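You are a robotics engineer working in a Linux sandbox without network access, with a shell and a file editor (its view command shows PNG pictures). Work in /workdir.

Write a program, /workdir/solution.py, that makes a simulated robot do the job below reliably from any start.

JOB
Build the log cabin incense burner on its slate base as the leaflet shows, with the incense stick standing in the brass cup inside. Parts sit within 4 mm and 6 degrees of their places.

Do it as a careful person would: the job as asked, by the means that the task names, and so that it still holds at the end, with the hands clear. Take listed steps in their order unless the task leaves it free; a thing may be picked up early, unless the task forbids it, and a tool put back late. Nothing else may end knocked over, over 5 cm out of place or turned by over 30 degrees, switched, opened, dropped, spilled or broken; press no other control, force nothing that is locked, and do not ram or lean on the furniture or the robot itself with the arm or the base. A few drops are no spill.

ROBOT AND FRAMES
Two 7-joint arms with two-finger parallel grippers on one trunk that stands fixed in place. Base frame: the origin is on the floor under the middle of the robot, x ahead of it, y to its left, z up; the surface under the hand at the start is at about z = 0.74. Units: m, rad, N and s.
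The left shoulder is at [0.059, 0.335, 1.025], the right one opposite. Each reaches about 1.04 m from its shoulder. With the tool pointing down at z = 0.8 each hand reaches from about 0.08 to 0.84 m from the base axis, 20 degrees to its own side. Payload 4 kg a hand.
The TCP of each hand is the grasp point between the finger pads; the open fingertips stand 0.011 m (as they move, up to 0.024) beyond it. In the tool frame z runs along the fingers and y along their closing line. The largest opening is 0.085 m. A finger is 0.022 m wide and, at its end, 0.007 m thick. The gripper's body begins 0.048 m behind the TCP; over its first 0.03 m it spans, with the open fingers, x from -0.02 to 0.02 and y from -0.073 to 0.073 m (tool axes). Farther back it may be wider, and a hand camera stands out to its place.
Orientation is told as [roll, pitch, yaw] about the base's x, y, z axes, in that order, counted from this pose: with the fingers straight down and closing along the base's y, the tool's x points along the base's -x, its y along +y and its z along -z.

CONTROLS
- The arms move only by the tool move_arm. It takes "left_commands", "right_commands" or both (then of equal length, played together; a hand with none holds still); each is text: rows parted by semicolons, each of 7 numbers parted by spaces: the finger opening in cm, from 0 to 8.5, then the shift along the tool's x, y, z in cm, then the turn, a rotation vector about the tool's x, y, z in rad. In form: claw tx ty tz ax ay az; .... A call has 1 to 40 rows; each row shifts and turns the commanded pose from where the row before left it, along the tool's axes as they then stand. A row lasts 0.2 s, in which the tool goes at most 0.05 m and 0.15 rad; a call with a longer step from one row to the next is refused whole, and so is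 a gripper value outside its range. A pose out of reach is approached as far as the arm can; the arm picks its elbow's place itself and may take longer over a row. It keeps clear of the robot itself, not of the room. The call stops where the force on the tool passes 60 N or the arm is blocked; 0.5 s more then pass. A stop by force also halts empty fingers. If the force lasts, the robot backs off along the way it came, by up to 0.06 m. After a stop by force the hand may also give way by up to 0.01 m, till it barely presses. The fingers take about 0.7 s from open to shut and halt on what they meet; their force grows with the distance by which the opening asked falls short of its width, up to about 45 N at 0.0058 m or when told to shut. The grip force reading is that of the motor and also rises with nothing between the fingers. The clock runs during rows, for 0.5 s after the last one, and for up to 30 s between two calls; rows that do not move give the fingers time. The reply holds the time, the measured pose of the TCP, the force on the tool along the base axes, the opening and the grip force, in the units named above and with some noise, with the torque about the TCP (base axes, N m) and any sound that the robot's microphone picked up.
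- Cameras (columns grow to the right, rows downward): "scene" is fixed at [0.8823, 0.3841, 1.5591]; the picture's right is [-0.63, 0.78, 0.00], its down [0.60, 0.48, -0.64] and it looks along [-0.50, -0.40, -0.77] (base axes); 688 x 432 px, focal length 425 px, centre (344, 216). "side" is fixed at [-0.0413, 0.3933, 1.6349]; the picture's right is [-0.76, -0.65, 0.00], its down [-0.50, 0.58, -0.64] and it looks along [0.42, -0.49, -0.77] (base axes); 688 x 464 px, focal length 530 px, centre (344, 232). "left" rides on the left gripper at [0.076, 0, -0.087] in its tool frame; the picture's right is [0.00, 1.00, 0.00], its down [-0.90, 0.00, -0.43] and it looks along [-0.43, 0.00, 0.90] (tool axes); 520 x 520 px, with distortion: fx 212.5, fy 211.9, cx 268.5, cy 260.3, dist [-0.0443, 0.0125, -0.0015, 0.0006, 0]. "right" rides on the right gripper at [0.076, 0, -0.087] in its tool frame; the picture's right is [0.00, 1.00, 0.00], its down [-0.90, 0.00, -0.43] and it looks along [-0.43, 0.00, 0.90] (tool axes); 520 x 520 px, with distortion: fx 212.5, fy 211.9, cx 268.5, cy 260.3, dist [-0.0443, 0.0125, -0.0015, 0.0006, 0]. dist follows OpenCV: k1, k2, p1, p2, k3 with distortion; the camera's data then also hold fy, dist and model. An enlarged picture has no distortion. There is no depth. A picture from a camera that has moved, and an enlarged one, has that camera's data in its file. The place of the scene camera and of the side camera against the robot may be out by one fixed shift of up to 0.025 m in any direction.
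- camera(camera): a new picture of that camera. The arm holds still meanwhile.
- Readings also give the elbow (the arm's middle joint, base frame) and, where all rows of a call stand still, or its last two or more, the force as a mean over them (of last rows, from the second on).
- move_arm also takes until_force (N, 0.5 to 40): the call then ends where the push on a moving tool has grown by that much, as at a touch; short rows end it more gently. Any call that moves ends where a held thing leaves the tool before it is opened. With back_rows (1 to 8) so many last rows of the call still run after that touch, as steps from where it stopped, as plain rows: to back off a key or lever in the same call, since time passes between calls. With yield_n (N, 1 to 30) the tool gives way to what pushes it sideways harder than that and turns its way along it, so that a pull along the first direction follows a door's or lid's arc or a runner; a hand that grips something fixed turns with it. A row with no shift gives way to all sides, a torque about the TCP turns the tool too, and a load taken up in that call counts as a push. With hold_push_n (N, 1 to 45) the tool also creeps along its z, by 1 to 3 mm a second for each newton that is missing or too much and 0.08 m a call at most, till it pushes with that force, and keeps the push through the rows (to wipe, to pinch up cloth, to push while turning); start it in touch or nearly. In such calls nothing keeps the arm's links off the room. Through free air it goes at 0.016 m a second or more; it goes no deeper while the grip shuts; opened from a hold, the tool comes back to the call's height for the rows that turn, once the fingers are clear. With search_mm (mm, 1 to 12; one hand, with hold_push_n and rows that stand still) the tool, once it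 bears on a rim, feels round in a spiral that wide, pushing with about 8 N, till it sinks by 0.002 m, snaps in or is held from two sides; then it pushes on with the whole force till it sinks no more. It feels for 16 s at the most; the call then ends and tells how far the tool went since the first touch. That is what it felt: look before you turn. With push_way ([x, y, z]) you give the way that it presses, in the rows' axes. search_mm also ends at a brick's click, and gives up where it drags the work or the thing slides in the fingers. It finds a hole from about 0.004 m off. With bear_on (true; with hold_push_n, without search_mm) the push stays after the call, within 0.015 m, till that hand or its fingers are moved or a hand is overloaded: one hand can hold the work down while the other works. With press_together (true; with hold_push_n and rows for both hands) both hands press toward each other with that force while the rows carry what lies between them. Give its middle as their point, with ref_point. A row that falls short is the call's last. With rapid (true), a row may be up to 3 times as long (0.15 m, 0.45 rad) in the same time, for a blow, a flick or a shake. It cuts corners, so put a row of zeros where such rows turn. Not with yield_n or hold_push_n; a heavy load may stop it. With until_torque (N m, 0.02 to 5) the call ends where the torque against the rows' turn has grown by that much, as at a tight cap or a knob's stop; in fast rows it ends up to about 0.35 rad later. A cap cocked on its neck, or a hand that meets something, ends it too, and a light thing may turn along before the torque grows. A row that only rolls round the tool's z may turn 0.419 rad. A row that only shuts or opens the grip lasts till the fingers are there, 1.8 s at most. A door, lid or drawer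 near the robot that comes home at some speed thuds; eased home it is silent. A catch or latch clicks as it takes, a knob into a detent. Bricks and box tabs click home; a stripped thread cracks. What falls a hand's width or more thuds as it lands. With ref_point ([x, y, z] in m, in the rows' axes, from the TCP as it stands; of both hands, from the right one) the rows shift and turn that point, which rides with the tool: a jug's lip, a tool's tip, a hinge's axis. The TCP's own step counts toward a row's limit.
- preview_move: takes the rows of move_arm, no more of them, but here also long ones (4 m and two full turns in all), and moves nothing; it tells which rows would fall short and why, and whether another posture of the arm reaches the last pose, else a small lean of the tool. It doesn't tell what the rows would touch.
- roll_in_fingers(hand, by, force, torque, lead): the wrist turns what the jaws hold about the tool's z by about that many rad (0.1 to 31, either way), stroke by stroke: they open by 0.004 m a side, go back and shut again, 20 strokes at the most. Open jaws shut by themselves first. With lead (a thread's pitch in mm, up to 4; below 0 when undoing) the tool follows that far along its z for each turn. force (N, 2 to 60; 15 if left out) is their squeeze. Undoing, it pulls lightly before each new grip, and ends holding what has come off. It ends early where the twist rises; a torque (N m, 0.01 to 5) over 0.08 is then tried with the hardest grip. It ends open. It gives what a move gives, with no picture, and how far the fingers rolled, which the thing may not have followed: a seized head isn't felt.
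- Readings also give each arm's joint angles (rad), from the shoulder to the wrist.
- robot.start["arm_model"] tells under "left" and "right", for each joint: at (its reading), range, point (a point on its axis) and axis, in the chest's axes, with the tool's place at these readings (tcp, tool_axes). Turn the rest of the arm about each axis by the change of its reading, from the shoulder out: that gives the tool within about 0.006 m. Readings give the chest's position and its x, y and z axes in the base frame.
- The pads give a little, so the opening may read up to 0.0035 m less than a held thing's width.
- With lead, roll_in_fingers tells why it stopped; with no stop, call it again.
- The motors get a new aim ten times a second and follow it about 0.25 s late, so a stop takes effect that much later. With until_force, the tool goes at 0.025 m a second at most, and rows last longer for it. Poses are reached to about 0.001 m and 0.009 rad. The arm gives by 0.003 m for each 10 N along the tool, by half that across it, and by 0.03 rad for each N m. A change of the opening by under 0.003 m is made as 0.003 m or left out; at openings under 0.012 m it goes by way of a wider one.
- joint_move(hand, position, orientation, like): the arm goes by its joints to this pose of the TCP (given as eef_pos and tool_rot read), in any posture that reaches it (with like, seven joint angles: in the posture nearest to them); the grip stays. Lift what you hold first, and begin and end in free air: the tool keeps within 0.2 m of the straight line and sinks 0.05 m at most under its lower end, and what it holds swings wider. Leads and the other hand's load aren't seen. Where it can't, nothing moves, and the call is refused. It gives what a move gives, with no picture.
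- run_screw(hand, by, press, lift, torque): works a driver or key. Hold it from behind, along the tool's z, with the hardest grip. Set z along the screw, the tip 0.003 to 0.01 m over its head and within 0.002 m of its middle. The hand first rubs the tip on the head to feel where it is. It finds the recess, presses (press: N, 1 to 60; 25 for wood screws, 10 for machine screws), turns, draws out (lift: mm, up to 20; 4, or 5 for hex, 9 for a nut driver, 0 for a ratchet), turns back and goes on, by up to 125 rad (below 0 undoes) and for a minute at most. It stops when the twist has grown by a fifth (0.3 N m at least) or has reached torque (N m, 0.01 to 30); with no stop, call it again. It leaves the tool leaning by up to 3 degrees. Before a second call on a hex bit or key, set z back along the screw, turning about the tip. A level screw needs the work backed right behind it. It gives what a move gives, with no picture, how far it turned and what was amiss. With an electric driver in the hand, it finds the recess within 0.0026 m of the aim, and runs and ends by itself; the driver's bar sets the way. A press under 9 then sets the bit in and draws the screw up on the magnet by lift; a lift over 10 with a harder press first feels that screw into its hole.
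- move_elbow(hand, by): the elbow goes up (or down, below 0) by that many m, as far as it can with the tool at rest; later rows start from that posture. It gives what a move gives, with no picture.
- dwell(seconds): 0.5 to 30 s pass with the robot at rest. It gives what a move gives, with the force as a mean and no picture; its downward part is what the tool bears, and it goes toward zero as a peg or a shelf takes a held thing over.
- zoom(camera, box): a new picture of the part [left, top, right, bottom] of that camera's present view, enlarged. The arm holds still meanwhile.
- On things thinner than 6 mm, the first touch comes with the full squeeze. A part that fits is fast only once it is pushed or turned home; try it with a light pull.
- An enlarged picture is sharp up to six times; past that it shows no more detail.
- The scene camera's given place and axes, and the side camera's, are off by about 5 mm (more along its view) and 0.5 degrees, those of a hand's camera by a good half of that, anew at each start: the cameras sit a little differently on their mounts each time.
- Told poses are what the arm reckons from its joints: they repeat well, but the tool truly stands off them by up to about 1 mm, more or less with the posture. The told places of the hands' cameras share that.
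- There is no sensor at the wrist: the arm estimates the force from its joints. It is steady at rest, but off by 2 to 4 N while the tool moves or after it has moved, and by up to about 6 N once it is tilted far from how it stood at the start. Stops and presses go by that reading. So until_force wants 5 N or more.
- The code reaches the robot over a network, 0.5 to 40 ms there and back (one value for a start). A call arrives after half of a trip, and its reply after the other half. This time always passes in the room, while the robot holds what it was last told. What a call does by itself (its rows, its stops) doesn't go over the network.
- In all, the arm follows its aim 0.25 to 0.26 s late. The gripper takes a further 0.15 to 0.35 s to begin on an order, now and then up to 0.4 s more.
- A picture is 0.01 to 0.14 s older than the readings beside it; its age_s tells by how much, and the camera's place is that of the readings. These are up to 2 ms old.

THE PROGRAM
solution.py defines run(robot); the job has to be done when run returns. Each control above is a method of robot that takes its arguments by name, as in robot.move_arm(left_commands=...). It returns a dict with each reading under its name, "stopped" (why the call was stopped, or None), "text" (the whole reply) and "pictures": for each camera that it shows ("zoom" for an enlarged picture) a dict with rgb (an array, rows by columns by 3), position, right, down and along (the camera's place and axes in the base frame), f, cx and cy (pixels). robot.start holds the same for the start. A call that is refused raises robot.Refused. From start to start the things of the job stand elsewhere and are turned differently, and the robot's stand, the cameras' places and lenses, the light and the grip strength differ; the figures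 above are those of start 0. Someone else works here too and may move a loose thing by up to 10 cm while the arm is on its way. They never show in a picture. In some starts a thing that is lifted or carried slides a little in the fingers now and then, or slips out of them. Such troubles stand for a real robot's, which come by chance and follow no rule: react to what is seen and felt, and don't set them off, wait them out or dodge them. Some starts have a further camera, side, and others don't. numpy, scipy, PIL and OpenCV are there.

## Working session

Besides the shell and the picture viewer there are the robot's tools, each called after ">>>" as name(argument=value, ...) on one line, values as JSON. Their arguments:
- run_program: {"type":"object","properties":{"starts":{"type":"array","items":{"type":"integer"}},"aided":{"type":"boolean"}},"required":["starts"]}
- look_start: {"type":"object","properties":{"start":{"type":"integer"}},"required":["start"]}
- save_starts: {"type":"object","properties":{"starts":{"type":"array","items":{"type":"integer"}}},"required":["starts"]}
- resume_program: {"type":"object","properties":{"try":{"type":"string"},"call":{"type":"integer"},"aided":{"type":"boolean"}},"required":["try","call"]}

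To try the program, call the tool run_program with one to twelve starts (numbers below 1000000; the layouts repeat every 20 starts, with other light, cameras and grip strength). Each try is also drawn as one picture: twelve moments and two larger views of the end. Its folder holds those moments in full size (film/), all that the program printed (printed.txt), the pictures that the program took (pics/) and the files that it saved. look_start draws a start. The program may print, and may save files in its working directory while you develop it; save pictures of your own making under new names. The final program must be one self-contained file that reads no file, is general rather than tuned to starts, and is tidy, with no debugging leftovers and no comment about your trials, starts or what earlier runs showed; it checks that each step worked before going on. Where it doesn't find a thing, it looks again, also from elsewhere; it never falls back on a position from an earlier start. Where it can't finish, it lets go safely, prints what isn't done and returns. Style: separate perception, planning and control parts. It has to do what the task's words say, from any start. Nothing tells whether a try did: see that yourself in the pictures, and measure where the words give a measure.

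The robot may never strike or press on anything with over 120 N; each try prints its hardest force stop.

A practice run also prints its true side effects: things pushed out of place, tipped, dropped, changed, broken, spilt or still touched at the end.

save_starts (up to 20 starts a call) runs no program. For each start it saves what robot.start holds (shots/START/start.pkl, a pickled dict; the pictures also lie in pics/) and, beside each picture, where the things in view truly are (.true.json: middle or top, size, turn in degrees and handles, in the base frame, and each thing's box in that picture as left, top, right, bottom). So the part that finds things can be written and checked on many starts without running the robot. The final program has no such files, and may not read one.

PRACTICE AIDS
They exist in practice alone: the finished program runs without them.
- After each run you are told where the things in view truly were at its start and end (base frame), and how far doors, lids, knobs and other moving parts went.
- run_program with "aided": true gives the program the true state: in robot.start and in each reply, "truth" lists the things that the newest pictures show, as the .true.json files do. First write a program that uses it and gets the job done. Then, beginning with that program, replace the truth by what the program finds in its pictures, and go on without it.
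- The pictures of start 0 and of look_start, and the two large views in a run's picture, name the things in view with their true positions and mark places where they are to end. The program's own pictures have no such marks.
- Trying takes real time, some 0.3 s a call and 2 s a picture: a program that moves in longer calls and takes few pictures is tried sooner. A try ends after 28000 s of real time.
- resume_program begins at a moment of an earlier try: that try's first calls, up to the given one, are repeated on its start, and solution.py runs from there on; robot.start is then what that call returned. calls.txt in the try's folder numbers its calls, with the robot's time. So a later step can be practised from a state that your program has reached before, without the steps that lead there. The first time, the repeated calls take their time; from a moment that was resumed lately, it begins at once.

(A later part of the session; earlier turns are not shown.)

```bash
cd /workdir && cat src/50_search.py src/52_strays.py
```

```text
# ---------------------------------------------------------------------------
# Perception: searching the table
# ---------------------------------------------------------------------------

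CELL = 0.004
LAYERS = np.array([4, 11, 19, 29, 40, 52, 68]) * MM
PRINTED, BARE = len(COLOURS), len(COLOURS) + 1
Find = collections.namedtuple("Find", "kind pose score rest", defaults=[1.0, 0])


class Volume:
    """What the pictures agree on in layers over the table: which material stands where, and where it is bare."""

    def __init__(self, pictures, area, screens=()):
        self.xs, self.ys = (np.arange(low, high, CELL) for low, high in area.T)
        flat = np.stack(np.meshgrid(self.xs, self.ys, indexing="ij"), -1)
        self.cells = np.zeros((BARE + 1, len(LAYERS), *flat.shape[:2]), np.float32)
        stuff, bare = self.cells[:BARE], self.cells[BARE]
        views = np.zeros_like(bare)
        for picture in pictures:
            odds = picture.materials(cv2.GaussianBlur(picture.rgb, (0, 0), 0.7))
            odds = [*odds, odds[[STONE, SLATE, GREEN]].sum(0)]
            clear = picture.clear_of_hand * picture.spread(picture.expect(solids(screens), picture.grid)[2] == TABLE)
            for k, height in enumerate(LAYERS):
                pixels = picture.project(np.dstack([flat, np.full(flat.shape[:2], TABLE_TOP + height)]))
                seen = picture.holds(pixels) * picture.sample(pixels, clear)
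                shows = np.array([picture.sample(pixels, image) for image in odds]) * seen
                bare[k] = np.maximum(bare[k], shows[TABLE])
                stuff[:, k] += shows
                views[k] += seen
        stuff /= np.maximum(views, 0.5)
        stuff[WOOD:PRINTED] *= 1 - 0.7 * bare
        bare[views < 0.5] = 0.5

    def table_outline(self):
        """The lowest and highest x and y of the table top."""
        top = cv2.morphologyEx((self.cells[BARE, 0] > 0.6).astype(np.uint8), cv2.MORPH_OPEN, np.ones((5, 5)))
        xs, ys = self.xs[top.sum(1) > 0.15 / CELL], self.ys[top.sum(0) > 0.1 / CELL]
        return np.array([[xs[0], ys[0]], [xs[-1], ys[-1]]]) if len(xs) and len(ys) else WORK_AREA

    def erase(self, find):
        """Takes the place of a thing that has been found for empty."""
        flat = np.stack(np.meshgrid(self.xs, self.ys, indexing="ij"), -1)
        near = np.linalg.norm(flat - find.pose[:2, 3], axis=2) < find.kind.solid.radius + 0.02
        foot = np.c_[flat[near], np.full(near.sum(), TABLE_TOP + 0.01)]
        near[near] = find.kind.hull.clearance(apply(inverse(find.pose), foot)) < 0.006
        self.cells[:BARE, :, near] = 0
        self.cells[BARE][:, near] = 0.7

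    def matches(self, kind, most):
        """The best poses of a thing that stands upright on the table."""
        inside, outside = probes(kind)
        pad = int(2 * kind.solid.radius / CELL) + 6
        size = self.cells.shape[2:]
        padded = functools.cache(lambda channel, layer: np.pad(self.cells[channel, layer], pad))

        def agreement(groups, heading, floor):
            product = np.ones(size, np.float32)
            for channel, points in groups:
                total = np.zeros(size, np.float32)
                cells = np.round(points[:, :2] @ turn(heading * UP)[:2, :2].T / CELL).astype(int) + pad
                for (i, j), layer in zip(cells, points[:, 2].astype(int)):
                    total += padded(channel, layer)[i:i + size[0], j:j + size[1]]
                product *= floor + total / len(points)
            return product ** (1 / len(groups))

        span = 2 * np.pi / kind.folds
        peaks = []
        for heading in np.linspace(0, span, int(span * min(kind.solid.radius, 0.15) / 0.008) + 1, endpoint=False):
            score = agreement(inside, heading, 0.01) * agreement(outside, heading, 0.15)
            i, j = np.nonzero((score > 0.06) & (score == cv2.dilate(score, np.ones((5, 5), np.uint8))))
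            peaks += zip(score[i, j], self.xs[i], self.ys[j], np.full(len(i), heading))
        chosen = []
        for score, x, y, heading in sorted(peaks, reverse=True):
            if len(chosen) == most or (chosen and score < 0.3 * chosen[0][0]):
                break
            if not any(np.hypot(x - u, y - v) < 0.018 and abs(wrap((heading - h) * 2 * np.pi / span)) < 2 / span
                       for _, u, v, h in chosen):
                chosen.append((score, x, y, heading))
        return [pose((x, y, TABLE_TOP), turn(heading * UP)) @ kind.rests[0] for _, x, y, heading in chosen]


@functools.cache
def probes(kind):
    """Points (x, y, layer) within an upright thing, by the material over them, and beside it, by side.

    Of the leaflet only the front counts, as it hides all behind that.
    """
    low, high = kind.solid.low[:2], kind.solid.high[:2]
    xs, ys = (np.arange(np.floor(a / CELL) - 3, b / CELL + 3) * CELL for a, b in zip(low, high))
    if kind is LEAFLET:
        ys = ys[ys < low[1] + 0.025]
    grid = thinned(np.array(list(itertools.product(xs, ys, range(len(LAYERS))))), 12000)
    local = apply(inverse(kind.rests[0]), np.c_[grid[:, :2], LAYERS[grid[:, 2].astype(int)]])
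    gap = kind.hull.clearance(local)
    within = np.flatnonzero((kind.solid.clearance(local) < -1.0 * MM) & (gap > -0.014))[:90]
    cover = np.array([kind.solid.cast(point + UP, -UP[None])[2][0] for point in local[within]])
    inside = [(material, grid[within[cover == material]]) for material in set(cover) if np.sum(cover == material) > 5]
    beside = grid[(gap > 4 * MM) & (gap < 9 * MM) & (grid[:, 2] < 4)]
    side = np.c_[low - beside[:, :2], beside[:, :2] - high].argmax(1)
    if kind is LEAFLET:
        return [(PRINTED, grid[within])], [(TABLE, beside[side == k][:14]) for k in set(side)]
    return inside, [(BARE, beside[side == k][:14]) for k in set(side)]


def thinned(rows, most):
    return rows[np.random.default_rng(0).permutation(len(rows))[:most]]


def best_views(pictures, kind, T, most):
    """The pictures that show most of the thing, and largest."""
    points = apply(T, thinned(kind.skin, 60))
    worth = []
    for picture in pictures:
        pixels = picture.project(points)
        share = np.mean(picture.holds(pixels) * picture.sample(pixels[None], picture.clear_of_hand)[0])
        steep = unit(picture.camera[:3, 3] - T[:3, 3])[2]
        worth.append((share > 0.25) * share ** 2 * steep * picture.f / distance(picture.camera, T))
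    return [pictures[k] for k in np.argsort(worth)[::-1][:most] if worth[k] > 0.15 * max(worth)]


def clash(a, b):
    """Whether two finds claim the same room."""
    def share(inner, outer):
        points = apply(inverse(outer.pose) @ inner.pose, thinned(inner.kind.skin, 150))
        return np.mean(outer.kind.solid.clearance(0.9 * points + 0.1 * points.mean(0)) < -0.5 * MM)
    return distance(a.pose, b.pose) < a.kind.solid.radius + b.kind.solid.radius and max(share(a, b), share(b, a)) > 0.1


def solids(finds):
    return [(find.kind.solid, find.pose) for find in finds]


def length_credit(pictures, find, others):
    """How far to believe that a log is of its kind, from 0 to 1: long and short ones differ in little but
    where the wood ends, and that cannot be told against a wooden floor."""
    if find.kind not in LOGS:
        return 1.0
    rows = np.array(list(itertools.product((-34, -26, -18, -12, -9, -6, 7, 10, 13), (-4, 0, 4), (0,)))) * MM
    credit = 1.0
    for end in both(1):
        points = apply(find.pose, (rows + [find.kind.solid.high[0], 0, 0]) * end)
        shares = collections.defaultdict(list)
        for picture in pictures:
            pixels = picture.project(points)
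            _, _, material, which = picture.expect([*solids([find, *others]), picture.hand], pixels)
            seen = picture.holds(pixels) & (picture.sample(pixels[None], picture.clear_of_hand)[0] > 0.5)
            odds = picture.materials(picture.sample(pixels[None])[0])
            stretches = [("tip", (which == 0) & (rows[:, 0] > -0.015), 1 - odds[WOOD]),
                         ("beyond", np.isin(material, (TABLE, SLATE)), odds[WOOD]),
                         *((x, (which == 0) & (rows[:, 0] == x), odds[TABLE]) for x in rows[:9:3, 0])]
            for name, these, amiss in stretches:
                if np.sum(these & seen) > 2:
                    shares[name].append(amiss[these & seen].mean())
        if any((min if name == "beyond" else np.median)(values) > 0.65 for name, values in shares.items()):
            return 0.0
        if any((np.abs(points[10, :2] - p.eye.table.mean(0)) > np.ptp(p.eye.table, axis=0) / 2).any() for p in pictures):
            credit = 0.8
    return credit


def search(pictures, volume, kinds, known=()):
    """Finds all things of these kinds that stand upright on the table, besides the known ones."""
    def fitted(find, others, reaches):
        views = best_views(pictures, find.kind, find.pose, 3)
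        fit = fit_shape(views, find.kind.shape, find.pose, solids(others), reaches=reaches)
        return Find(find.kind, fit.pose, fit.score * length_credit(views, Find(find.kind, fit.pose), others))

    def wanted(kind):
        return kind.count - sum(find.kind is kind for find in [*known, *found])

    found = []
    for least in (0.75, 0.6, 0.4):
        others = [*known, *found]
        for find in others:
            volume.erase(find)
        guesses = [Find(kind, T) for kind in kinds if wanted(kind) for T in volume.matches(kind, 3 * wanted(kind) + 5)]
        candidates = [fitted(guess, others, (24, 12, 6, 3) if guess.kind.solid.radius > 0.12 else (8, 4, 2.5))
                      for guess in guesses if not any(clash(guess, find) for find in others)]
        for find in sorted(candidates, key=lambda find: -find.score):
            if find.score > least and wanted(find.kind) and not any(clash(find, other) for other in [*known, *found]):
                found.append(find)
    return [fitted(find, [*known, *found[:k], *found[k + 1:]], (4, 2.5)) for k, find in enumerate(found)]


# ---------------------------------------------------------------------------
# Perception: parts that have fallen and may lie anyhow
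# ---------------------------------------------------------------------------

ANYHOW = np.array([0.02, 0.02, 0.01, 0.25, 0.25, 0.3])
SEAT_PLAY = np.array([0.0008, 0.0008, 0.0004, 0.003, 0.003, 0.02])
VIEW_PLAY = np.array([0.0015, 0.0015, 0.0004, 0.003, 0.003, 0.01])
STRAY_HEIGHT = 0.18


def surprise(picture, kind, known):
    """Two images: how much each pixel speaks for one more thing of this kind, and how far the known things are."""
    depth, _, material, _ = picture.expect(solids(known), picture.grid)
    expected = cv2.dilate(picture.spread(np.isin(material, [*kind.solid.materials, FLOOR])), np.ones((4, 4)))
    odds = picture.materials(cv2.GaussianBlur(picture.rgb, (0, 0), 0.7))
    shows = odds[np.unique(kind.solid.materials)].sum(0)
    return shows * (1 - expected) - 1.5 * (odds.sum(0) - shows), picture.spread(np.minimum(depth, 9))


class Clues:
    """How well each spot over a part of the table agrees with one more thing of a kind being there."""

    def __init__(self, pictures, kind, known, area):
        self.kind = kind
        self.corner = np.r_[area[0], TABLE_TOP]
        axes = [np.arange(*ends, CELL) for ends in zip(self.corner, np.r_[area[1], TABLE_TOP + STRAY_HEIGHT])]
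        grid = np.stack(np.meshgrid(*axes, indexing="ij"), -1).reshape(len(axes[0]), -1, 3)
        total, views = np.full(grid.shape[:2], -0.3), np.full(grid.shape[:2], 0.6)
        for picture in pictures:
            worth, depth = surprise(picture, kind, known)
            pixels = picture.project(grid)
            in_front = np.linalg.norm(grid - picture.camera[:3, 3], axis=2) < picture.sample(pixels, depth) + CELL
            seen = picture.holds(pixels) * in_front * picture.sample(pixels, picture.clear_of_hand)
            total += seen * picture.sample(pixels, worth)
            views += seen
        self.worth = (total / views).reshape([len(axis) for axis in axes])
        self.random = np.random.default_rng(0)
        points = self.random.uniform(kind.solid.low, kind.solid.high, (6000, 3))
        self.probes = points[kind.solid.clearance(points) < -0.5 * MM][:90] - kind.solid.middle

    def scores(self, middles, rotations):
        cells = (middles[:, None] + self.probes @ rotations.transpose(0, 2, 1) - self.corner) / CELL
        return ndimage.map_coordinates(self.worth, cells.transpose(2, 0, 1), order=1, cval=-1.5).mean(1)

    def guesses(self, rest, tilt, most):
        """The likeliest poses that are tilted from this rest by about `tilt` at most."""
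        hot = np.argwhere(self.worth > max(0.15, 0.35 * self.worth.max())) * CELL + self.corner
        if not len(hot):
            return []
        random, count = self.random, 4000
        rotations = (turn(random.uniform(-tilt, tilt, (count, 3)) * [1, 1, 0])
                     @ turn(random.uniform(-np.pi, np.pi, (count, 1)) * UP) @ rest[:3, :3])
        middles = random.choice(hot, count) - np.einsum("nij,nj->ni", rotations, random.choice(self.probes, count))
        best = np.argsort(-self.scores(middles, rotations))[:70]
        middles, rotations = middles[best], rotations[best]
        scores = self.scores(middles, rotations)
        for size in np.geomspace(0.008, 0.0012, 120):
            steps = random.normal(0, size, (len(best), 6)) * (random.random((len(best), 6)) < 0.5)
            turns = steps[:, 3:] / self.kind.solid.radius * [tilt > 0, tilt > 0, 1]
            moved, turned = middles + steps[:, :3], turn(turns) @ rotations
            new = self.scores(moved, turned)
            better = new > scores
            middles[better], rotations[better], scores[better] = moved[better], turned[better], new[better]
        chosen = []
        for k in np.argsort(-scores):
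            if len(chosen) == most or scores[k] < max(0.5 * scores.max(), 0.0):
                break
            T = pose(middles[k], rotations[k]) @ pose(-self.kind.solid.middle)
            if all(self.kind.mismatch(T, other) > 0.006 for other in chosen):
                chosen.append(T)
        return chosen


def resting(kind, T):
    """The poses near this one in which the part rests on the table, each with its rest's number."""
    middle = apply(T, kind.solid.middle)
    for number, rest in enumerate(kind.rests):
        R = max(((T @ S @ inverse(rest))[:3, :3] for S in kind.symmetries), key=lambda R: R[2, 2])
        level = pose(TABLE_TOP * UP, turn(np.arctan2(R[1, 0] - R[0, 1], R[0, 0] + R[1, 1]) * UP)) @ rest
        off = middle - apply(level, kind.solid.middle)
        if R[2, 2] > 0.55 and abs(off[2]) < 0.015:
            yield number, shifted(level, off * [1, 1, 0])


def propped(find, known):
    """Whether a part in this pose stays above the table and touches something."""
    points = apply(find.pose, find.kind.skin)
    gaps = [other.kind.solid.clearance(apply(inverse(other.pose), points)).min() for other in known
            if distance(find.pose, other.pose) < 2 * (find.kind.solid.radius + other.kind.solid.radius)]
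    return points[:, 2].min() > TABLE_TOP - 0.004 and min(gaps, default=1) < 0.005


def refit(pictures, kind, T, known, doubt=ANYHOW, reaches=(9, 4, 2)):
    frame = pose(apply(T, kind.solid.middle))
    return fit_shape(best_views(pictures, kind, T, 4), kind.shape, T, solids(known), frame, doubt, reaches)


def rolls(kind, T):
    """The pose and, for a log, those that look much the same."""
    return [T @ about("x", degrees) for degrees in ((0, 45, 90, -45) if kind in LOGS else (0,))]


def explain(pictures, kind, guesses, known, places):
    """The likeliest find near one of these poses: seated in one of the places, resting on the table or, if
    that fits clearly better, propped up anyhow. Its score is zero if none of these can be."""
    finds, levels = [], []
    for T in (rolled for guess in guesses for rolled in rolls(kind, guess)):
        free = refit(pictures, kind, T, known, reaches=(6, 3, 1.5))
        askew = Find(kind, free.pose, free.score - 0.05 - 0.6 / np.sqrt(free.seen + 1), None)
        finds += [askew] if propped(askew, known) else []
        for number, level in resting(kind, T):
            if all(kind.mismatch(level, other) > 0.004 for other in levels):
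                levels.append(level)
                fit = refit(pictures, kind, level, known, ON_TABLE, (8, 3, 1.5))
                finds.append(Find(kind, fit.pose, fit.score, number))
    finds = [find for find in finds if not any(clash(find, other) for other in known)]
    finds += [Find(kind, place, refit(pictures, kind, place, known, SEAT_PLAY, (2.5, 1.2)).score, None)
              for place in places if any(kind.mismatch(place, guess) < 0.025 for guess in guesses)]
    finds = [find._replace(score=find.score * length_credit(pictures, find, known)) for find in finds]
    return max(finds, key=lambda find: find.score, default=Find(kind, guesses[0], 0.0))


def search_stray(pictures, kind, known, area):
    """Rough finds of one more part of this kind, however it lies; the best come first."""
    clues = Clues(pictures, kind, known, area)
    fits = [refit(pictures, kind, T, known) for rest in kind.rests for tilt in (0.0, 0.9)
            for T in clues.guesses(rest, tilt, 4)]
    finds = [Find(kind, fit.pose, fit.score * length_credit(pictures, Find(kind, fit.pose), known), None) for fit in fits]
    return sorted(finds, key=lambda find: -find.score)


def unmoved(pictures, find, others):
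    """Whether most pictures that show a thing's place show it there; one that is hidden passes."""
    fits = [refit([picture], find.kind, find.pose, others, VIEW_PLAY, (3, 1.5)) for picture in pictures]
    seen = sum(fit.seen for fit in fits)
    return seen < 10 or sum(fit.score * fit.seen for fit in fits) / seen > 0.72
```

```bash
cd /workdir && cat src/60_reach.py src/62_scene.py src/64_grips.py
```

```text
# ---------------------------------------------------------------------------
# Planning: what an arm can reach
# ---------------------------------------------------------------------------

FINGERS_DOWN = np.diag([-1.0, 1.0, -1.0])
NEAREST, FARTHEST = 0.275, 0.722
MOST_TWIST = 2.8


def tool_rotation(heading, lean=(0, 0, 0)):
    """Fingers down with the camera's side towards `heading`, then leant by a turn vector."""
    return turn(lean) @ turn((heading - np.pi) * UP) @ FINGERS_DOWN


def heading_and_lean(T):
    axis = np.cross(-UP, T[:3, 2])
    lean = unit(axis) * np.arctan2(np.linalg.norm(axis), -T[2, 2])
    x = turn(-lean) @ T[:3, 0]
    return np.arctan2(x[1], x[0]), lean


class Reach:
    """An elbow-up model of one arm; its methods take one tool pose or a stack of them."""

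    def __init__(self, start, side):
        model = start["arm_model"][side]
        shoulder, elbow, wrist = np.array(model["point"])[[1, 3, 5]]
        self.shoulder = np.array(start["chest position"]) + shoulder @ np.array(start["chest axes"])
        self.upper, self.fore = np.linalg.norm(elbow - shoulder), np.linalg.norm(wrist - elbow)
        self.hand = np.linalg.norm(model["tcp"] - wrist)
        self.twist_sign = -np.sign(model["axis"][6][2])

    def wrist(self, T):
        return T[..., :3, 3] - self.hand * T[..., :3, 2] - self.shoulder

    def bearing(self, T):
        wrist = self.wrist(T)
        return np.arctan2(wrist[..., 1], wrist[..., 0])

    def posture(self, T):
        """The wrist's distance from the shoulder, its bend and its twist."""
        wrist, x, z = self.wrist(T), T[..., :3, 0], T[..., :3, 2]
        span = np.linalg.norm(wrist, axis=-1)
        out = unit(wrist)
        up = unit(UP - out * out[..., 2:])
        cosine = np.clip((span ** 2 + self.fore ** 2 - self.upper ** 2) / (2 * span * self.fore), -1, 1)[..., None]
        forearm = cosine * out - np.sqrt(1 - cosine ** 2) * up
        hinge = unit(np.cross(forearm, z))
        bend = np.arccos(np.clip((forearm * z).sum(-1), -1, 1))
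        bend = np.where((hinge * np.cross(UP, out)).sum(-1) > 0, bend, -bend)
        return span, bend, np.arctan2(-(x * hinge).sum(-1), (x * np.cross(z, hinge)).sum(-1))

    def strain(self, T):
        """Zero for an easy pose, rising towards the joints' ends, infinite beyond them."""
        span, bend, twist = self.posture(T)
        margins = np.array([(FARTHEST - span) / 0.04, (span - NEAREST) / 0.06, (bend - 0.25) / 0.35,
                            (1.95 - bend) / 0.2, (MOST_TWIST - np.abs(twist)) / 0.6])
        return np.where(margins.min(0) < 0, np.inf, 1.5 * (np.maximum(1 - margins, 0) ** 2).sum(0))

    def pulled_in(self, T):
        """The pose moved level, towards or away from the shoulder, till the wrist is within reach."""
        wrist = self.wrist(T)
        level = np.hypot(*wrist[:2])
        limits = np.sqrt(np.maximum(np.array([NEAREST + 0.01, FARTHEST - 0.003]) ** 2 - wrist[2] ** 2, 0.2 ** 2))
        return shifted(T, np.r_[wrist[:2], 0] * (np.clip(level, *limits) / level - 1))

    def sweep(self, start, twist, goal):
        """Poses from start, where the wrist has this twist, to goal, turning the way the wrist can."""
        (heading0, lean0), (heading1, lean1) = heading_and_lean(start), heading_and_lean(goal)
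        about_right = self.bearing(goal) - self.bearing(start) - (self.posture(goal)[2] - twist)
        swing = about_right + wrap(heading1 - heading0 - about_right)
        count = int(max(distance(start, goal) / 0.046, np.hypot(swing, np.linalg.norm(lean1 - lean0)) / 0.14)) + 1
        return [pose(start[:3, 3] + s * (goal[:3, 3] - start[:3, 3]),
                     tool_rotation(heading0 + s * swing, lean0 + s * (lean1 - lean0)))
                for s in np.linspace(0, 1, count + 1)]


# ---------------------------------------------------------------------------
# Planning: the leaflet's steps and the state of the table
# ---------------------------------------------------------------------------

SEATED = 0.0035


class Slot:
    """A part's place on the base, and the offset from which it is let down (mm, degrees)."""

    def __init__(self, kind, x, y, z, turned=0, entry=(0, 0, 20)):
        self.kind = kind
        self.place = pose(np.array([x, y, z]) * MM) @ about("z", turned)
        self.entry = np.array(entry) * MM


def course(number):
    height = SLATE_TOP + number * COURSE
    if number % 2:
        return [Slot(SHORT_LOG, x, 0, height, 90) for x in both(SHORT_WALL)]
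    return [Slot(LONG_LOG, 0, y, height) for y in both(LONG_WALL)]


STEPS = [[Slot(STICK, 0, 0, 18.5, entry=(0, 0, 15))],
         course(1), course(2), course(3), course(4),
         [Slot(DOORWAY, 0, -80.7, SLATE_TOP, entry=(0, -3, 12))],
         [Slot(GABLE, x, 0, SLATE_TOP + 4 * COURSE, 90) for x in both(SHORT_WALL)],
         [Slot(ROOF, 0, 0, 76.0, entry=(0, 0, 22))],
         [Slot(CHIMNEY, 0, 0, 76.0 + 78)]]
SLOTS = [slot for step in STEPS for slot in step]


def cloud_of(finds):
    return np.vstack([np.empty((0, 3))] + [apply(find.pose, find.kind.skin) for find in finds])


class Scene:
    """What is believed to stand where."""

    def __init__(self):
        self.table = WORK_AREA
        self.base = None
        self.built = []
        self.loose = []

    def cabin(self):
        """The base and what is built on it, as one rigid shape."""
        return BASE.shape + [(slot.kind.solid, slot.place) for slot in self.built]

    def finds(self, without=()):
        cabin = [] if self.base is None else [Find(BASE, self.base)]
        cabin += [Find(slot.kind, self.base @ slot.place) for slot in self.built]
        return cabin + [find for find in self.loose if not any(find is other for other in without)]

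    def cloud(self, without=()):
        return cloud_of(self.finds(without))

    def add(self, find):
        """Notes a find: as built if it sits in a slot, else as loose."""
        for slot in SLOTS:
            if slot.kind is find.kind and find.kind.mismatch(self.base @ slot.place, find.pose) < SEATED:
                return self.built.append(slot) if slot not in self.built else None
        return self.loose.append(find)

    def remove(self, find):
        self.loose = [other for other in self.loose if other is not find]

    def loose_of(self, kind):
        return [find for find in self.loose if find.kind is kind]

    def missing(self):
        """The kinds of which a part is not accounted for."""
        kinds = [thing.kind for thing in self.built + self.loose]
        return [kind for kind in PARTS if kinds.count(kind) < kind.count]

    def open_slots(self):
        """The empty slots of the first step that is not done."""
        steps = ([slot for slot in step if slot not in self.built] for step in STEPS)
        return next((step for step in steps if step), [])

    def places(self, kind):
        """Where parts of this kind are still to go."""
        return [self.base @ slot.place for slot in SLOTS if slot.kind is kind and slot not in self.built]

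    def exposed(self):
        """The built parts that nothing holds down or hides."""
        def covered(slot):
            roofed = any(other.kind is ROOF for other in self.built) and slot.kind not in (ROOF, CHIMNEY)
            return roofed or slot.kind in LOGS and any(
                other.kind is GABLE or other.kind in LOGS and other.place[2, 3] > slot.place[2, 3] for other in self.built)
        return [slot for slot in self.built if not covered(slot)]

    def in_the_way(self):
        """The loose parts that lie on the base or lean on the cabin, the highest first."""
        def over_base(find):
            flat = apply(inverse(self.base) @ find.pose, find.kind.skin)[:, :2]
            return ((flat > BASE.solid.low[:2]) & (flat < BASE.solid.high[:2])).all(1).any()
        strays = [find for find in self.loose if find.rest is None and over_base(find)]
        return sorted(strays, key=lambda find: -apply(find.pose, find.kind.solid.middle)[2])


# ---------------------------------------------------------------------------
# Planning: ways to hold a part, and the room that the hand needs
# ---------------------------------------------------------------------------

# For an upright part: where the pads take it (mm), their turn from closing along y, the width
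# there, and how far below that point the fingers may reach.
GRIP_SPOTS = {STICK: ((0, 0, 22), 0, 14, 9), SHORT_LOG: ((0, 0, 0), 0, 26, 8.5), LONG_LOG: ((0, 0, 0), 0, 26, 8.5),
              DOORWAY: ((0, 4, 46), 90, 37.8, 12), GABLE: ((0, 0, 40), 0, 26, 13), ROOF: ((0, 0, 68), 0, 32, 10),
              CHIMNEY: ((0, 0, 20), 0, 32, 12)}
LEANS = (0, 12, -12, 24, -24, 36)
SIDE_LEANS = (0, 5, -5, 10, -10, 16, -16)

# For a part that lies anyhow: where it can be pinched (mm), along which of its axes, and the width there.
CLOSING = {"x": about("z", 90), "y": np.eye(4), "z": about("x", 90), "y+z": about("x", 45), "y-z": about("x", -45)}
LOG_FLATS = (("y", 26), ("z", 26), ("y+z", 27.6), ("y-z", 27.6))
PINCHES = {STICK: [((0, 0, 21), "y", 14), ((0, 0, 15), "z", 30)],
           SHORT_LOG: [((x, 0, 0), *flats) for x in (0, 22, 68) for flats in LOG_FLATS],
           LONG_LOG: [((x, 0, 0), *flats) for x in (0, 22, 42, 88) for flats in LOG_FLATS],
           DOORWAY: [((0, 10.8, 40), "x", 37.8), ((0, 0, 8), "x", 44), ((0, 10.8, 40), "y", 8.1), ((0, 0, 8), "y", 30)],
           GABLE: [((x, 0, z), "y", 26) for x, z in ((0, 40), (0, 14), (32, 26), (48, 20))] + [((0, 0, 31.5), "z", 63)],
           ROOF: [((0, 0, 68), "y", 32), ((0, 0, 84), "x", 14)],
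           CHIMNEY: [((0, 0, 17), "y", 32), ((0, 0, 17), "z", 34)]}
# Where on the pad the pinch falls (mm from its middle line and from its tip), and what that costs.
PAD_SPOTS = ((0, 8.5, 0.0), (0, 4.5, 0.8), (7.5, 3.2, 1.5), (-7.5, 3.2, 1.5))
GRASP_ROOM, RELEASE_ROOM = 0.014, 0.008
CLEAR, GRAZING = 0.8 * MM, -1.0 * MM

Load = collections.namedtuple("Load", "kind held width")
Grip = collections.namedtuple("Grip", "load take slack cost")


def clear_of_part(kind, tool, width):
    return hand_solid(round(width + 8)).clearance(apply(inverse(tool), kind.skin)).min() > 1.5 * MM


@functools.cache
def upright_grips(kind):
    """Grips from the part's top. `take` is the tool's pose in the part's frame before the fingers shut;
    where the tool leans sideways, they need more slack and the part aligns itself as they shut."""
    spot, heading, width, depth = GRIP_SPOTS[kind]
    side_leans = np.radians(SIDE_LEANS if kind in (GABLE, *LOGS) else (0,))
    grips = []
    for flip, lean in itertools.product((0, 180) if kind.folds == 1 else (0,), np.radians(LEANS)):
        pads = pose(np.array(spot) * MM, tool_rotation(np.radians(heading + flip)) @ turn((0, lean, 0)))
        behind = pose((0, 0, (depth - 11 * abs(np.sin(lean))) / np.cos(lean) * MM - fingertip(width * MM)))
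        if clear_of_part(kind, pads @ behind, width):
            load = Load(kind, inverse(pads @ behind), width * MM)
            for S, side in itertools.product(kind.symmetries, side_leans):
                cost = (lean / (0.3 if lean > 0 else 0.16)) ** 2 + (side / 0.08) ** 2
                take = S @ pads @ pose(rotation=turn((side, 0, 0))) @ behind
                grips.append(Grip(load, take, (0.05 if kind is GABLE else 0.01) * abs(side), cost))
    return grips


@functools.cache
def any_grips(kind, step=10, pad_spots=PAD_SPOTS):
    """Grips from all round the part, so many degrees apart."""
    grips = []
    for (spot, axis, width), flip, degrees, (aside, beyond, cost) in itertools.product(
            PINCHES[kind], (0, 180), range(0, 360, step), pad_spots):
        pads = pose(np.array(spot) * MM) @ CLOSING[axis] @ about("y", degrees) @ about("z", flip)
        tool = pads @ pose((aside * MM, 0, beyond * MM - fingertip(width * MM)))
        if clear_of_part(kind, tool, width):
            load = Load(kind, inverse(tool), width * MM)
            lever = abs(spot[0]) / 50
            grips += [Grip(load, S @ tool, 0.0, cost + lever) for S in kind.symmetries]
    return grips


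def room(solid, T, cloud, enough=0.03):
    """How far a solid at this pose stays from the points, up to what is enough."""
    points = apply(inverse(T), cloud)
    near = ((points > solid.low - enough) & (points < solid.high + enough)).all(1)
    return float(solid.clearance(points[near]).min(initial=enough))


def lowest(solid, T):
    """How high over the table the solid's lowest point is."""
    return (T[..., 2, :3] @ solid.points.T).min(-1) + T[..., 2, 3] - TABLE_TOP


def backed(T, rise):
    """The tool drawn back from a grip by this height, with the fingers staying in their planes."""
    way = UP - T[:3, 1] * T[2, 1]
    return shifted(T, rise * way / max(way[2], 0.5))


def crowding(T, opening, cloud, least=CLEAR):
    """What it costs that the hand comes near to things at this pose and on its way there."""
    hand = hand_solid(round(opening / MM))
    gap = 0.007 if lowest(hand, T) > least + MM else least
    for rise in (0, 0.02, 0.045):
        if gap > least:
            gap = min(gap, room(hand, backed(T, rise), cloud, 0.007))
    return 6 * (1 - gap / 0.007) ** 2 if gap > least else np.inf
```

```bash
cd /workdir && cat src/66_plan.py src/68_paths.py src/70_control.py
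```

```text
# ---------------------------------------------------------------------------
# Planning: where to take a part and where to put it
# ---------------------------------------------------------------------------

STEEP_ENOUGH = -0.6
Pick = collections.namedtuple("Pick", "arm part grip opening cost")
Seat = collections.namedtuple("Seat", "slot place cost")


def pose_costs(arm, poses):
    """How awkward a stack of tool poses is for the arm; those where it came to grief before cost more."""
    raised = poses.copy()
    raised[:, 2, 3] += 0.025
    across = np.maximum(-arm.sign * poses[:, 1, 3] - 0.1, 0)
    cost = np.maximum(arm.reach.strain(poses), arm.reach.strain(raised)) + (across / 0.2) ** 2
    cost += 0.15 * np.abs(arm.reach.posture(poses)[2] - arm.twist)
    for T in arm.setbacks:
        cost += 2 * (np.abs(poses - T) < [0.15, 0.15, 0.15, 0.02]).all((1, 2))
    return np.where(poses[:, 2, 2] < STEEP_ENOUGH, cost, np.inf)


def cheapest(costs, surcharge):
    """The index and total of the option that costs least with its surcharge, which is slow to reckon."""
    best, least = None, np.inf
    for k in np.argsort(costs):
        if costs[k] >= least:
            break
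        total = costs[k] + surcharge(k, least - costs[k])
        if total < least:
            best, least = k, total
    return best, least


def plan_pick(scene, arms, parts, grips, onward):
    """The easiest way to take one of the parts, or None. `onward(arm, load)` prices what follows."""
    takes = np.array([grip.take for grip in grips])
    options = list(itertools.product(arms, parts, grips))
    costs = []
    for arm, part in itertools.product(arms, parts):
        poses = part.pose @ takes
        leaning = 0 if part.rest == 0 else (1 + poses[:, 2, 2]) * 4
        costs.append(pose_costs(arm, poses) + [grip.cost for grip in grips] + leaning + 0.6 * arm.parked)
    clouds = {id(part): scene.cloud([part]) for part in parts}
    further, openings = {}, {}

    def surcharge(k, budget):
        arm, part, grip = options[k]
        key, shut = (arm, id(grip.load)), grip.load.width + grip.slack
        if further.get(key, 0) >= budget:
            return np.inf
        cost, openings[k] = min((penalty + crowding(part.pose @ grip.take, opening, clouds[id(part)]), opening)
                                for opening, penalty in ((shut + GRASP_ROOM, 0.0), (shut + RELEASE_ROOM, 0.4)))
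        if cost >= budget:
            return np.inf
        if key not in further:
            further[key] = onward(arm, grip.load)
        return further[key] + cost

    best, cost = cheapest(np.concatenate(costs), surcharge)
    return None if best is None else Pick(*options[best], openings[best], cost)


def plan_seat(scene, arm, load, slots, cloud, least=CLEAR):
    """The easiest way to put the load into one of the slots; its cost is infinite if there is none."""
    options = [(slot, slot.place @ S) for slot in slots for S in load.kind.symmetries]
    poses = scene.base @ np.array([place for _, place in options]) @ inverse(load.held)
    best, cost = cheapest(pose_costs(arm, poses),
                          lambda k, _: crowding(poses[k], load.width + RELEASE_ROOM, cloud, least))
    return Seat(*options[best or 0], cost)


def lies(load, rests, drop=0.0):
    """The poses in which the load can be let go, the hand staying off the table, from a height of `drop`
    at most; each with its rest's number and a cost, the best first."""
    options = [(number, load.kind.rests[number] @ S) for number in rests for S in load.kind.symmetries]
    poses = pose(TABLE_TOP * UP) @ np.array([lie for _, lie in options]) @ inverse(load.held)
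    heights = np.maximum(2 * MM - lowest(hand_solid(round((load.width + RELEASE_ROOM) / MM)), poses), 0)
    costs = 4 * (1 + poses[:, 2, 2]) + 300 * heights
    return [(options[k][0], shifted(options[k][1], heights[k] * UP), costs[k]) for k in np.argsort(costs)
            if poses[k, 2, 2] < STEEP_ENOUGH and heights[k] <= drop]


def lie_cost(load, rests):
    return min((cost for _, _, cost in lies(load, rests)), default=np.inf)


def plan_landing(scene, arm, load):
    """A find that tells where on the free table to set the load down, upright if that can be; or None."""
    kind, cloud = load.kind, scene.cloud()
    inner = scene.table + [[0.05], [-0.05]]
    spots = itertools.product(np.arange(inner[0, 0], 0.72, 0.03), np.arange(-0.45, 0.46, 0.03), range(0, 360, 30))
    spots = np.array([pose((x, y, TABLE_TOP)) @ about("z", heading) for x, y, heading in spots])
    rests = range(len(kind.rests))
    for number, lie, _ in lies(load, rests[:1], 0.002)[:1] + lies(load, rests[1:])[:2] + lies(load, rests, 0.025)[:2]:
        places = spots @ lie
        poses = places @ inverse(load.held)
        corners = places[:, :2, :3] @ kind.hull.points.T + places[:, :2, 3:]
        on_table = (corners.min(2) > inner[0]).all(1) & (corners.max(2) < inner[1]).all(1)
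        costs = (pose_costs(arm, poses) + 4 * np.linalg.norm(poses[:, :2, 3] - arm.tool[:2, 3], axis=1)
                 + 6 * np.linalg.norm(poses[:, :2, 3] - [0.45, 0], axis=1))
        if number and kind not in LOGS:
            costs += 2 * np.abs(poses[:, :2, 1] @ arm.tool[:2, 1])

        def surcharge(k, budget):
            gap = room(kind.hull, places[k], cloud, 0.05)
            cost = 60 * (0.05 - gap) if gap > 0.02 else np.inf
            return cost + crowding(poses[k], load.width + GRASP_ROOM, cloud, GRAZING) if cost < budget else np.inf

        best, _ = cheapest(np.where(on_table, costs, np.inf), surcharge)
        if best is not None:
            return Find(kind, places[best], 1.0, number)
    return None


MEETINGS = np.array([pose((x, y, TABLE_TOP + z)) @ about("z", heading) for x, y, z, heading in itertools.product(
    (0.38, 0.46, 0.54, 0.62), (0, 0.1, -0.1, 0.2, -0.2), (0.15, 0.2), (0, 25, -25, 50, -50))])
Handover = collections.namedtuple("Handover", "grip pose cost")


def giving_grips(kind):
    return any_grips(kind, 15, PAD_SPOTS[:2])


@functools.cache
def taking_grips(kind):
    """The grips with which the part can be set down upright."""
    grips = [grip._replace(cost=grip.cost + lie_cost(grip.load, [0])) for grip in any_grips(kind, 15, PAD_SPOTS[:1])]
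    return [grip for grip in grips if np.isfinite(grip.cost)]


def plan_handover(giver, taker, load, cloud):
    """The grip with which the other hand takes the load over, and the load's pose then; infinite cost if none."""
    kind, holding, grips = load.kind, inverse(load.held), taking_grips(load.kind)
    takes = np.array([grip.take for grip in grips])
    downs = unit(takes[:, :3, 2] + holding[:3, 2])
    spans = takes[:, :3, 3] - holding[:3, 3] - taker.reach.hand * (takes[:, :3, 2] - holding[:3, 2])
    spans -= downs * (spans * downs).sum(1, keepdims=True)
    possible = (downs @ holding[:3, 2] > -STEEP_ENOUGH) & (np.linalg.norm(spans, axis=1) > 0.28)
    chosen = {}

    def surcharge(k, budget):
        across = taker.sign * unit(spans[k])
        places = MEETINGS @ pose(rotation=np.array([np.cross(downs[k], across), across, -downs[k]]))
        places = places @ pose(-kind.solid.middle)
        costs = pose_costs(giver, places @ holding) + pose_costs(taker, places @ takes[k])
        costs += 10 * (MEETINGS[:, 2, 3] - MEETINGS[0, 2, 3])
        hands = [(holding, load.width + RELEASE_ROOM), (takes[k], grips[k].load.width + GRASP_ROOM)]
        for (tool, opening), (other, gap) in itertools.permutations(hands):
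            obstacle = Find(hand_kind(round(gap / MM)), places[0] @ other)
            if costs.min() >= budget or np.isinf(crowding(places[0] @ tool, opening, cloud_of([obstacle]), 6 * MM)):
                return np.inf
        bodies = [(kind.hull, np.eye(4))] + [(hand_solid(round(opening / MM)), tool) for tool, opening in hands]

        def nearness(j, _):
            gap = min(room(solid, places[j] @ local, cloud, 0.1) for solid, local in bodies)
            return 20 * (0.1 - gap) if gap > 0.03 else np.inf

        best, cost = cheapest(costs, nearness)
        chosen[k] = places[best or 0]
        return cost

    best, cost = cheapest(np.where(possible, [grip.cost for grip in grips], np.inf), surcharge)
    return Handover(grips[best or 0], chosen.get(best), cost)


# ---------------------------------------------------------------------------
# Planning: paths
# ---------------------------------------------------------------------------

EMPTY_HEIGHTS = (0.112, 0.137, 0.162, 0.192, 0.232, 0.282)
LOADED_HEIGHTS = (0.052, 0.07, 0.09, *EMPTY_HEIGHTS)


def view_pose(arm, spot, height, twist, lean=0.0):
    """A tool pose that puts the camera at this height over a spot, as near as the arm can."""
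    bearing = np.arctan2(*(np.asarray(spot)[:2] - arm.reach.shoulder[:2])[::-1])
    R = tool_rotation(bearing - twist, lean * np.array([np.sin(bearing), -np.cos(bearing), 0]))
    camera = np.r_[spot[0], spot[1], TABLE_TOP + height]
    return arm.reach.pulled_in(pose(camera - R @ arm.eye.mount[:3, 3], R))


def lifted(reach, T, height, bodies):
    """The pose raised till hand and load are this high over the table, and kept within reach."""
    low = min(lowest(solid, T @ local) for solid, local in bodies)
    return reach.pulled_in(shifted(T, max(height - low, 0) * UP))


def route(arm, goal, cloud):
    """A path up from where the tool is, over all that stands on the table, to a pose above the goal; or None."""
    bodies = [(hand_solid(round(max(arm.opening, arm.gap) / MM)), np.eye(4))]
    if arm.load:
        bodies.append((arm.load.kind.solid, arm.load.held))
    sweep = arm.reach.sweep(arm.tool, arm.twist, goal)
    best, widest = None, 0.0
    for height in LOADED_HEIGHTS if arm.load else EMPTY_HEIGHTS:
        path = [lifted(arm.reach, T, height, bodies) for T in sweep]
        gap = min(room(solid, T @ local, cloud) for T in path for solid, local in bodies)
        if gap > widest + 0.003:
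            best, widest = path, gap
        if gap > 0.02:
            break
    if best and best[0][2, 3] - arm.tool[2, 3] > 0.035:
        best.insert(0, arm.reach.pulled_in(shifted(arm.tool, 0.03 * UP)))
    return best


# ---------------------------------------------------------------------------
# Control: the arms with their grippers and cameras
# ---------------------------------------------------------------------------

WIDE_OPEN = 0.085
MOST_ROWS = 40
ROW_SHIFT, ROW_TURN = 0.049, 0.147


class Trouble(Exception):
    """A step did not go as planned; things round `spot` may not be as believed."""

    def __init__(self, what, spot):
        super().__init__(what)
        self.spot = np.array(spot[:2])


class Stuck(Exception):
    """The job cannot be finished."""


def tool_reading(reply, side):
    rotation = Rotation.from_euler("xyz", reply[f"{side}_tool_rot"]).as_matrix()
    return pose(reply[f"{side}_eef_pos"], rotation @ FINGERS_DOWN)


class Arm:
    """One arm: where its tool is, what it holds, and the poses at which it came to grief."""

    def __init__(self, robot, side):
        self.robot, self.side = robot, side
        self.sign = 1 if side == "left" else -1
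        self.reach = Reach(robot.start, side)
        self.opening = WIDE_OPEN
        self.load = None
        self.parked = True
        self.setbacks = []
        self.eye = Eye(robot.start["pictures"][side], tool_reading(robot.start, side))
        self.read(robot.start)

    def read(self, reply):
        def reading(name):
            return reply[f"{self.side}_{name}"]
        self.told = tool_reading(reply, self.side)
        self.tool = shifted(self.told, self.eye.offset)
        self.gap, self.squeeze = reading("finger_gap"), reading("grasp_force")
        self.force = np.array(reading("ft_force"))
        self.twist = self.reach.twist_sign * reading("joint angles")[6]
        self.stopped = reply["stopped"]

    def finds(self):
        """The hand and its load as things that stand in the room."""
        load = [Find(self.load.kind, self.tool @ self.load.held)] if self.load else []
        return [Find(hand_kind(round(self.gap / MM)), self.tool), *load]

    def rows(self, path):
        rows, last, pace = [], self.tool, 0.5 if self.load else 1.0
        for T in path:
            count = int(max(distance(last, T) / ROW_SHIFT, angle(last, T) / ROW_TURN) / pace) + 1
            poses = [between(last, T, k / count) for k in range(count + 1)]
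            for a, b in itertools.pairwise(poses):
                step = inverse(a) @ b
                rows.append(np.r_[100 * step[:3, 3], turn_vector(step[:3, :3])])
            last = T
        return rows

    def text(self, rows):
        return ";".join(" ".join(f"{v:.4f}" for v in (100 * self.opening, *row)) for row in rows)

    def send(self, rows, **options):
        try:
            self.read(self.robot.move_arm(**{f"{self.side}_commands": self.text(rows)}, **options))
        except self.robot.Refused as refusal:
            raise Trouble(f"a move was refused: {refusal}", self.tool[:3, 3]) from refusal
        if self.load and self.gap < self.load.width - 0.0042:
            kind, self.load = self.load.kind, None
            raise Trouble(f"the {kind.name} slipped out of the fingers", self.tool[:3, 3])

    def move(self, path, settle=0, **options):
        """Follows the poses; tells whether the tool got to the last one."""
        for first in range(0, len(path), MOST_ROWS):
            leg = path[first:first + MOST_ROWS]
            rows = self.rows(leg) + [np.zeros(6)] * settle
            for row in range(0, len(rows), MOST_ROWS):
                self.send(rows[row:row + MOST_ROWS], **options)
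                if self.stopped:
                    return False
            if distance(self.tool, leg[-1]) > 0.012 or angle(self.tool, leg[-1]) > 0.06:
                return False
        return True

    def go(self, path, **options):
        """Follows the poses, or raises Trouble."""
        if not self.move(path, **options):
            self.setbacks.append(path[-1])
            raise Trouble(f"the {self.side} hand did not get to where it was sent", self.tool[:3, 3])

    def set_fingers(self, opening):
        self.opening = opening
        self.send([np.zeros(6)])

    def grasp(self, load):
        self.set_fingers(load.width - 0.006)
        if abs(self.gap - load.width) > 0.004:
            self.set_fingers(min(max(self.gap, load.width) + RELEASE_ROOM, WIDE_OPEN))
            raise Trouble(f"the fingers did not take the {load.kind.name}", self.tool[:3, 3])
        self.load = load

    def release(self):
        load, self.load = self.load, None
        self.set_fingers(load.width + RELEASE_ROOM)

    def back_off(self, settle=0):
        self.move([self.reach.pulled_in(backed(self.tool, rise)) for rise in (0.015, 0.04, 0.07)], settle=settle)

    def look(self, points=None, margin=0.0):
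        """A picture of the points with this much room round them; without points, the whole view."""
        lens = self.eye.lens
        size = min(lens["rgb"].shape[:2])
        middle, half = np.full(2, size / 2), size / 2
        if points is not None:
            local = apply(inverse(self.tool @ self.eye.mount), points)
            depth = np.maximum(local[:, 2:], 0.02)
            flat = np.vstack([(local[:, :2] + s * margin) / depth for s in (-1, 1)])
            flat *= 1 + lens["dist"][0] * np.minimum((flat ** 2).sum(1, keepdims=True), 1.5)
            pixels = np.clip(flat * lens["f"] + [lens["cx"], lens["cy"]], 0, size)
            half = np.clip(np.ptp(pixels, axis=0).max() / 2, size / 10, size / 2)
            middle = np.clip((pixels.min(0) + pixels.max(0)) / 2, half, size - half)
        corner, side = (middle - half).astype(int).tolist(), int(2 * half)
        data = self.robot.zoom(camera=self.side, box=[*corner, corner[0] + side, corner[1] + side])["pictures"]["zoom"]
        self.eye.compare(data, self.told)
        picture = Picture(data, self.eye, self.gap)
        self.tool = picture.tool
        return picture


class Crew:
    """Both arms: one works while the other waits at its side of the table."""

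    def __init__(self, robot, scene):
        self.scene = scene
        self.arms = [Arm(robot, "right"), Arm(robot, "left")]
        self.arms[1].parked = False

    def other(self, arm):
        return self.arms[arm is self.arms[0]]

    def travel(self, arm, goal, settle=2):
        path = route(arm, goal, cloud_of(self.scene.finds() + self.other(arm).finds()))
        if path is None:
            arm.setbacks.append(goal)
            raise Trouble(f"the {arm.side} hand has no clear way", goal[:3, 3])
        arm.go(path, settle=settle)

    def park(self, arm):
        self.travel(arm, view_pose(arm, (0.42, 0.63 * arm.sign), 0.4, np.clip(arm.twist, -1.2, 1.2)), settle=0)
        arm.parked = True

    def use(self, arm):
        other = self.other(arm)
        if not other.parked and not other.load:
            self.park(other)
        arm.parked = False
        return arm

    def arm_for(self, spot):
        return self.use(min(self.arms, key=lambda arm: -arm.sign * spot[1] + 0.12 * arm.parked))
```

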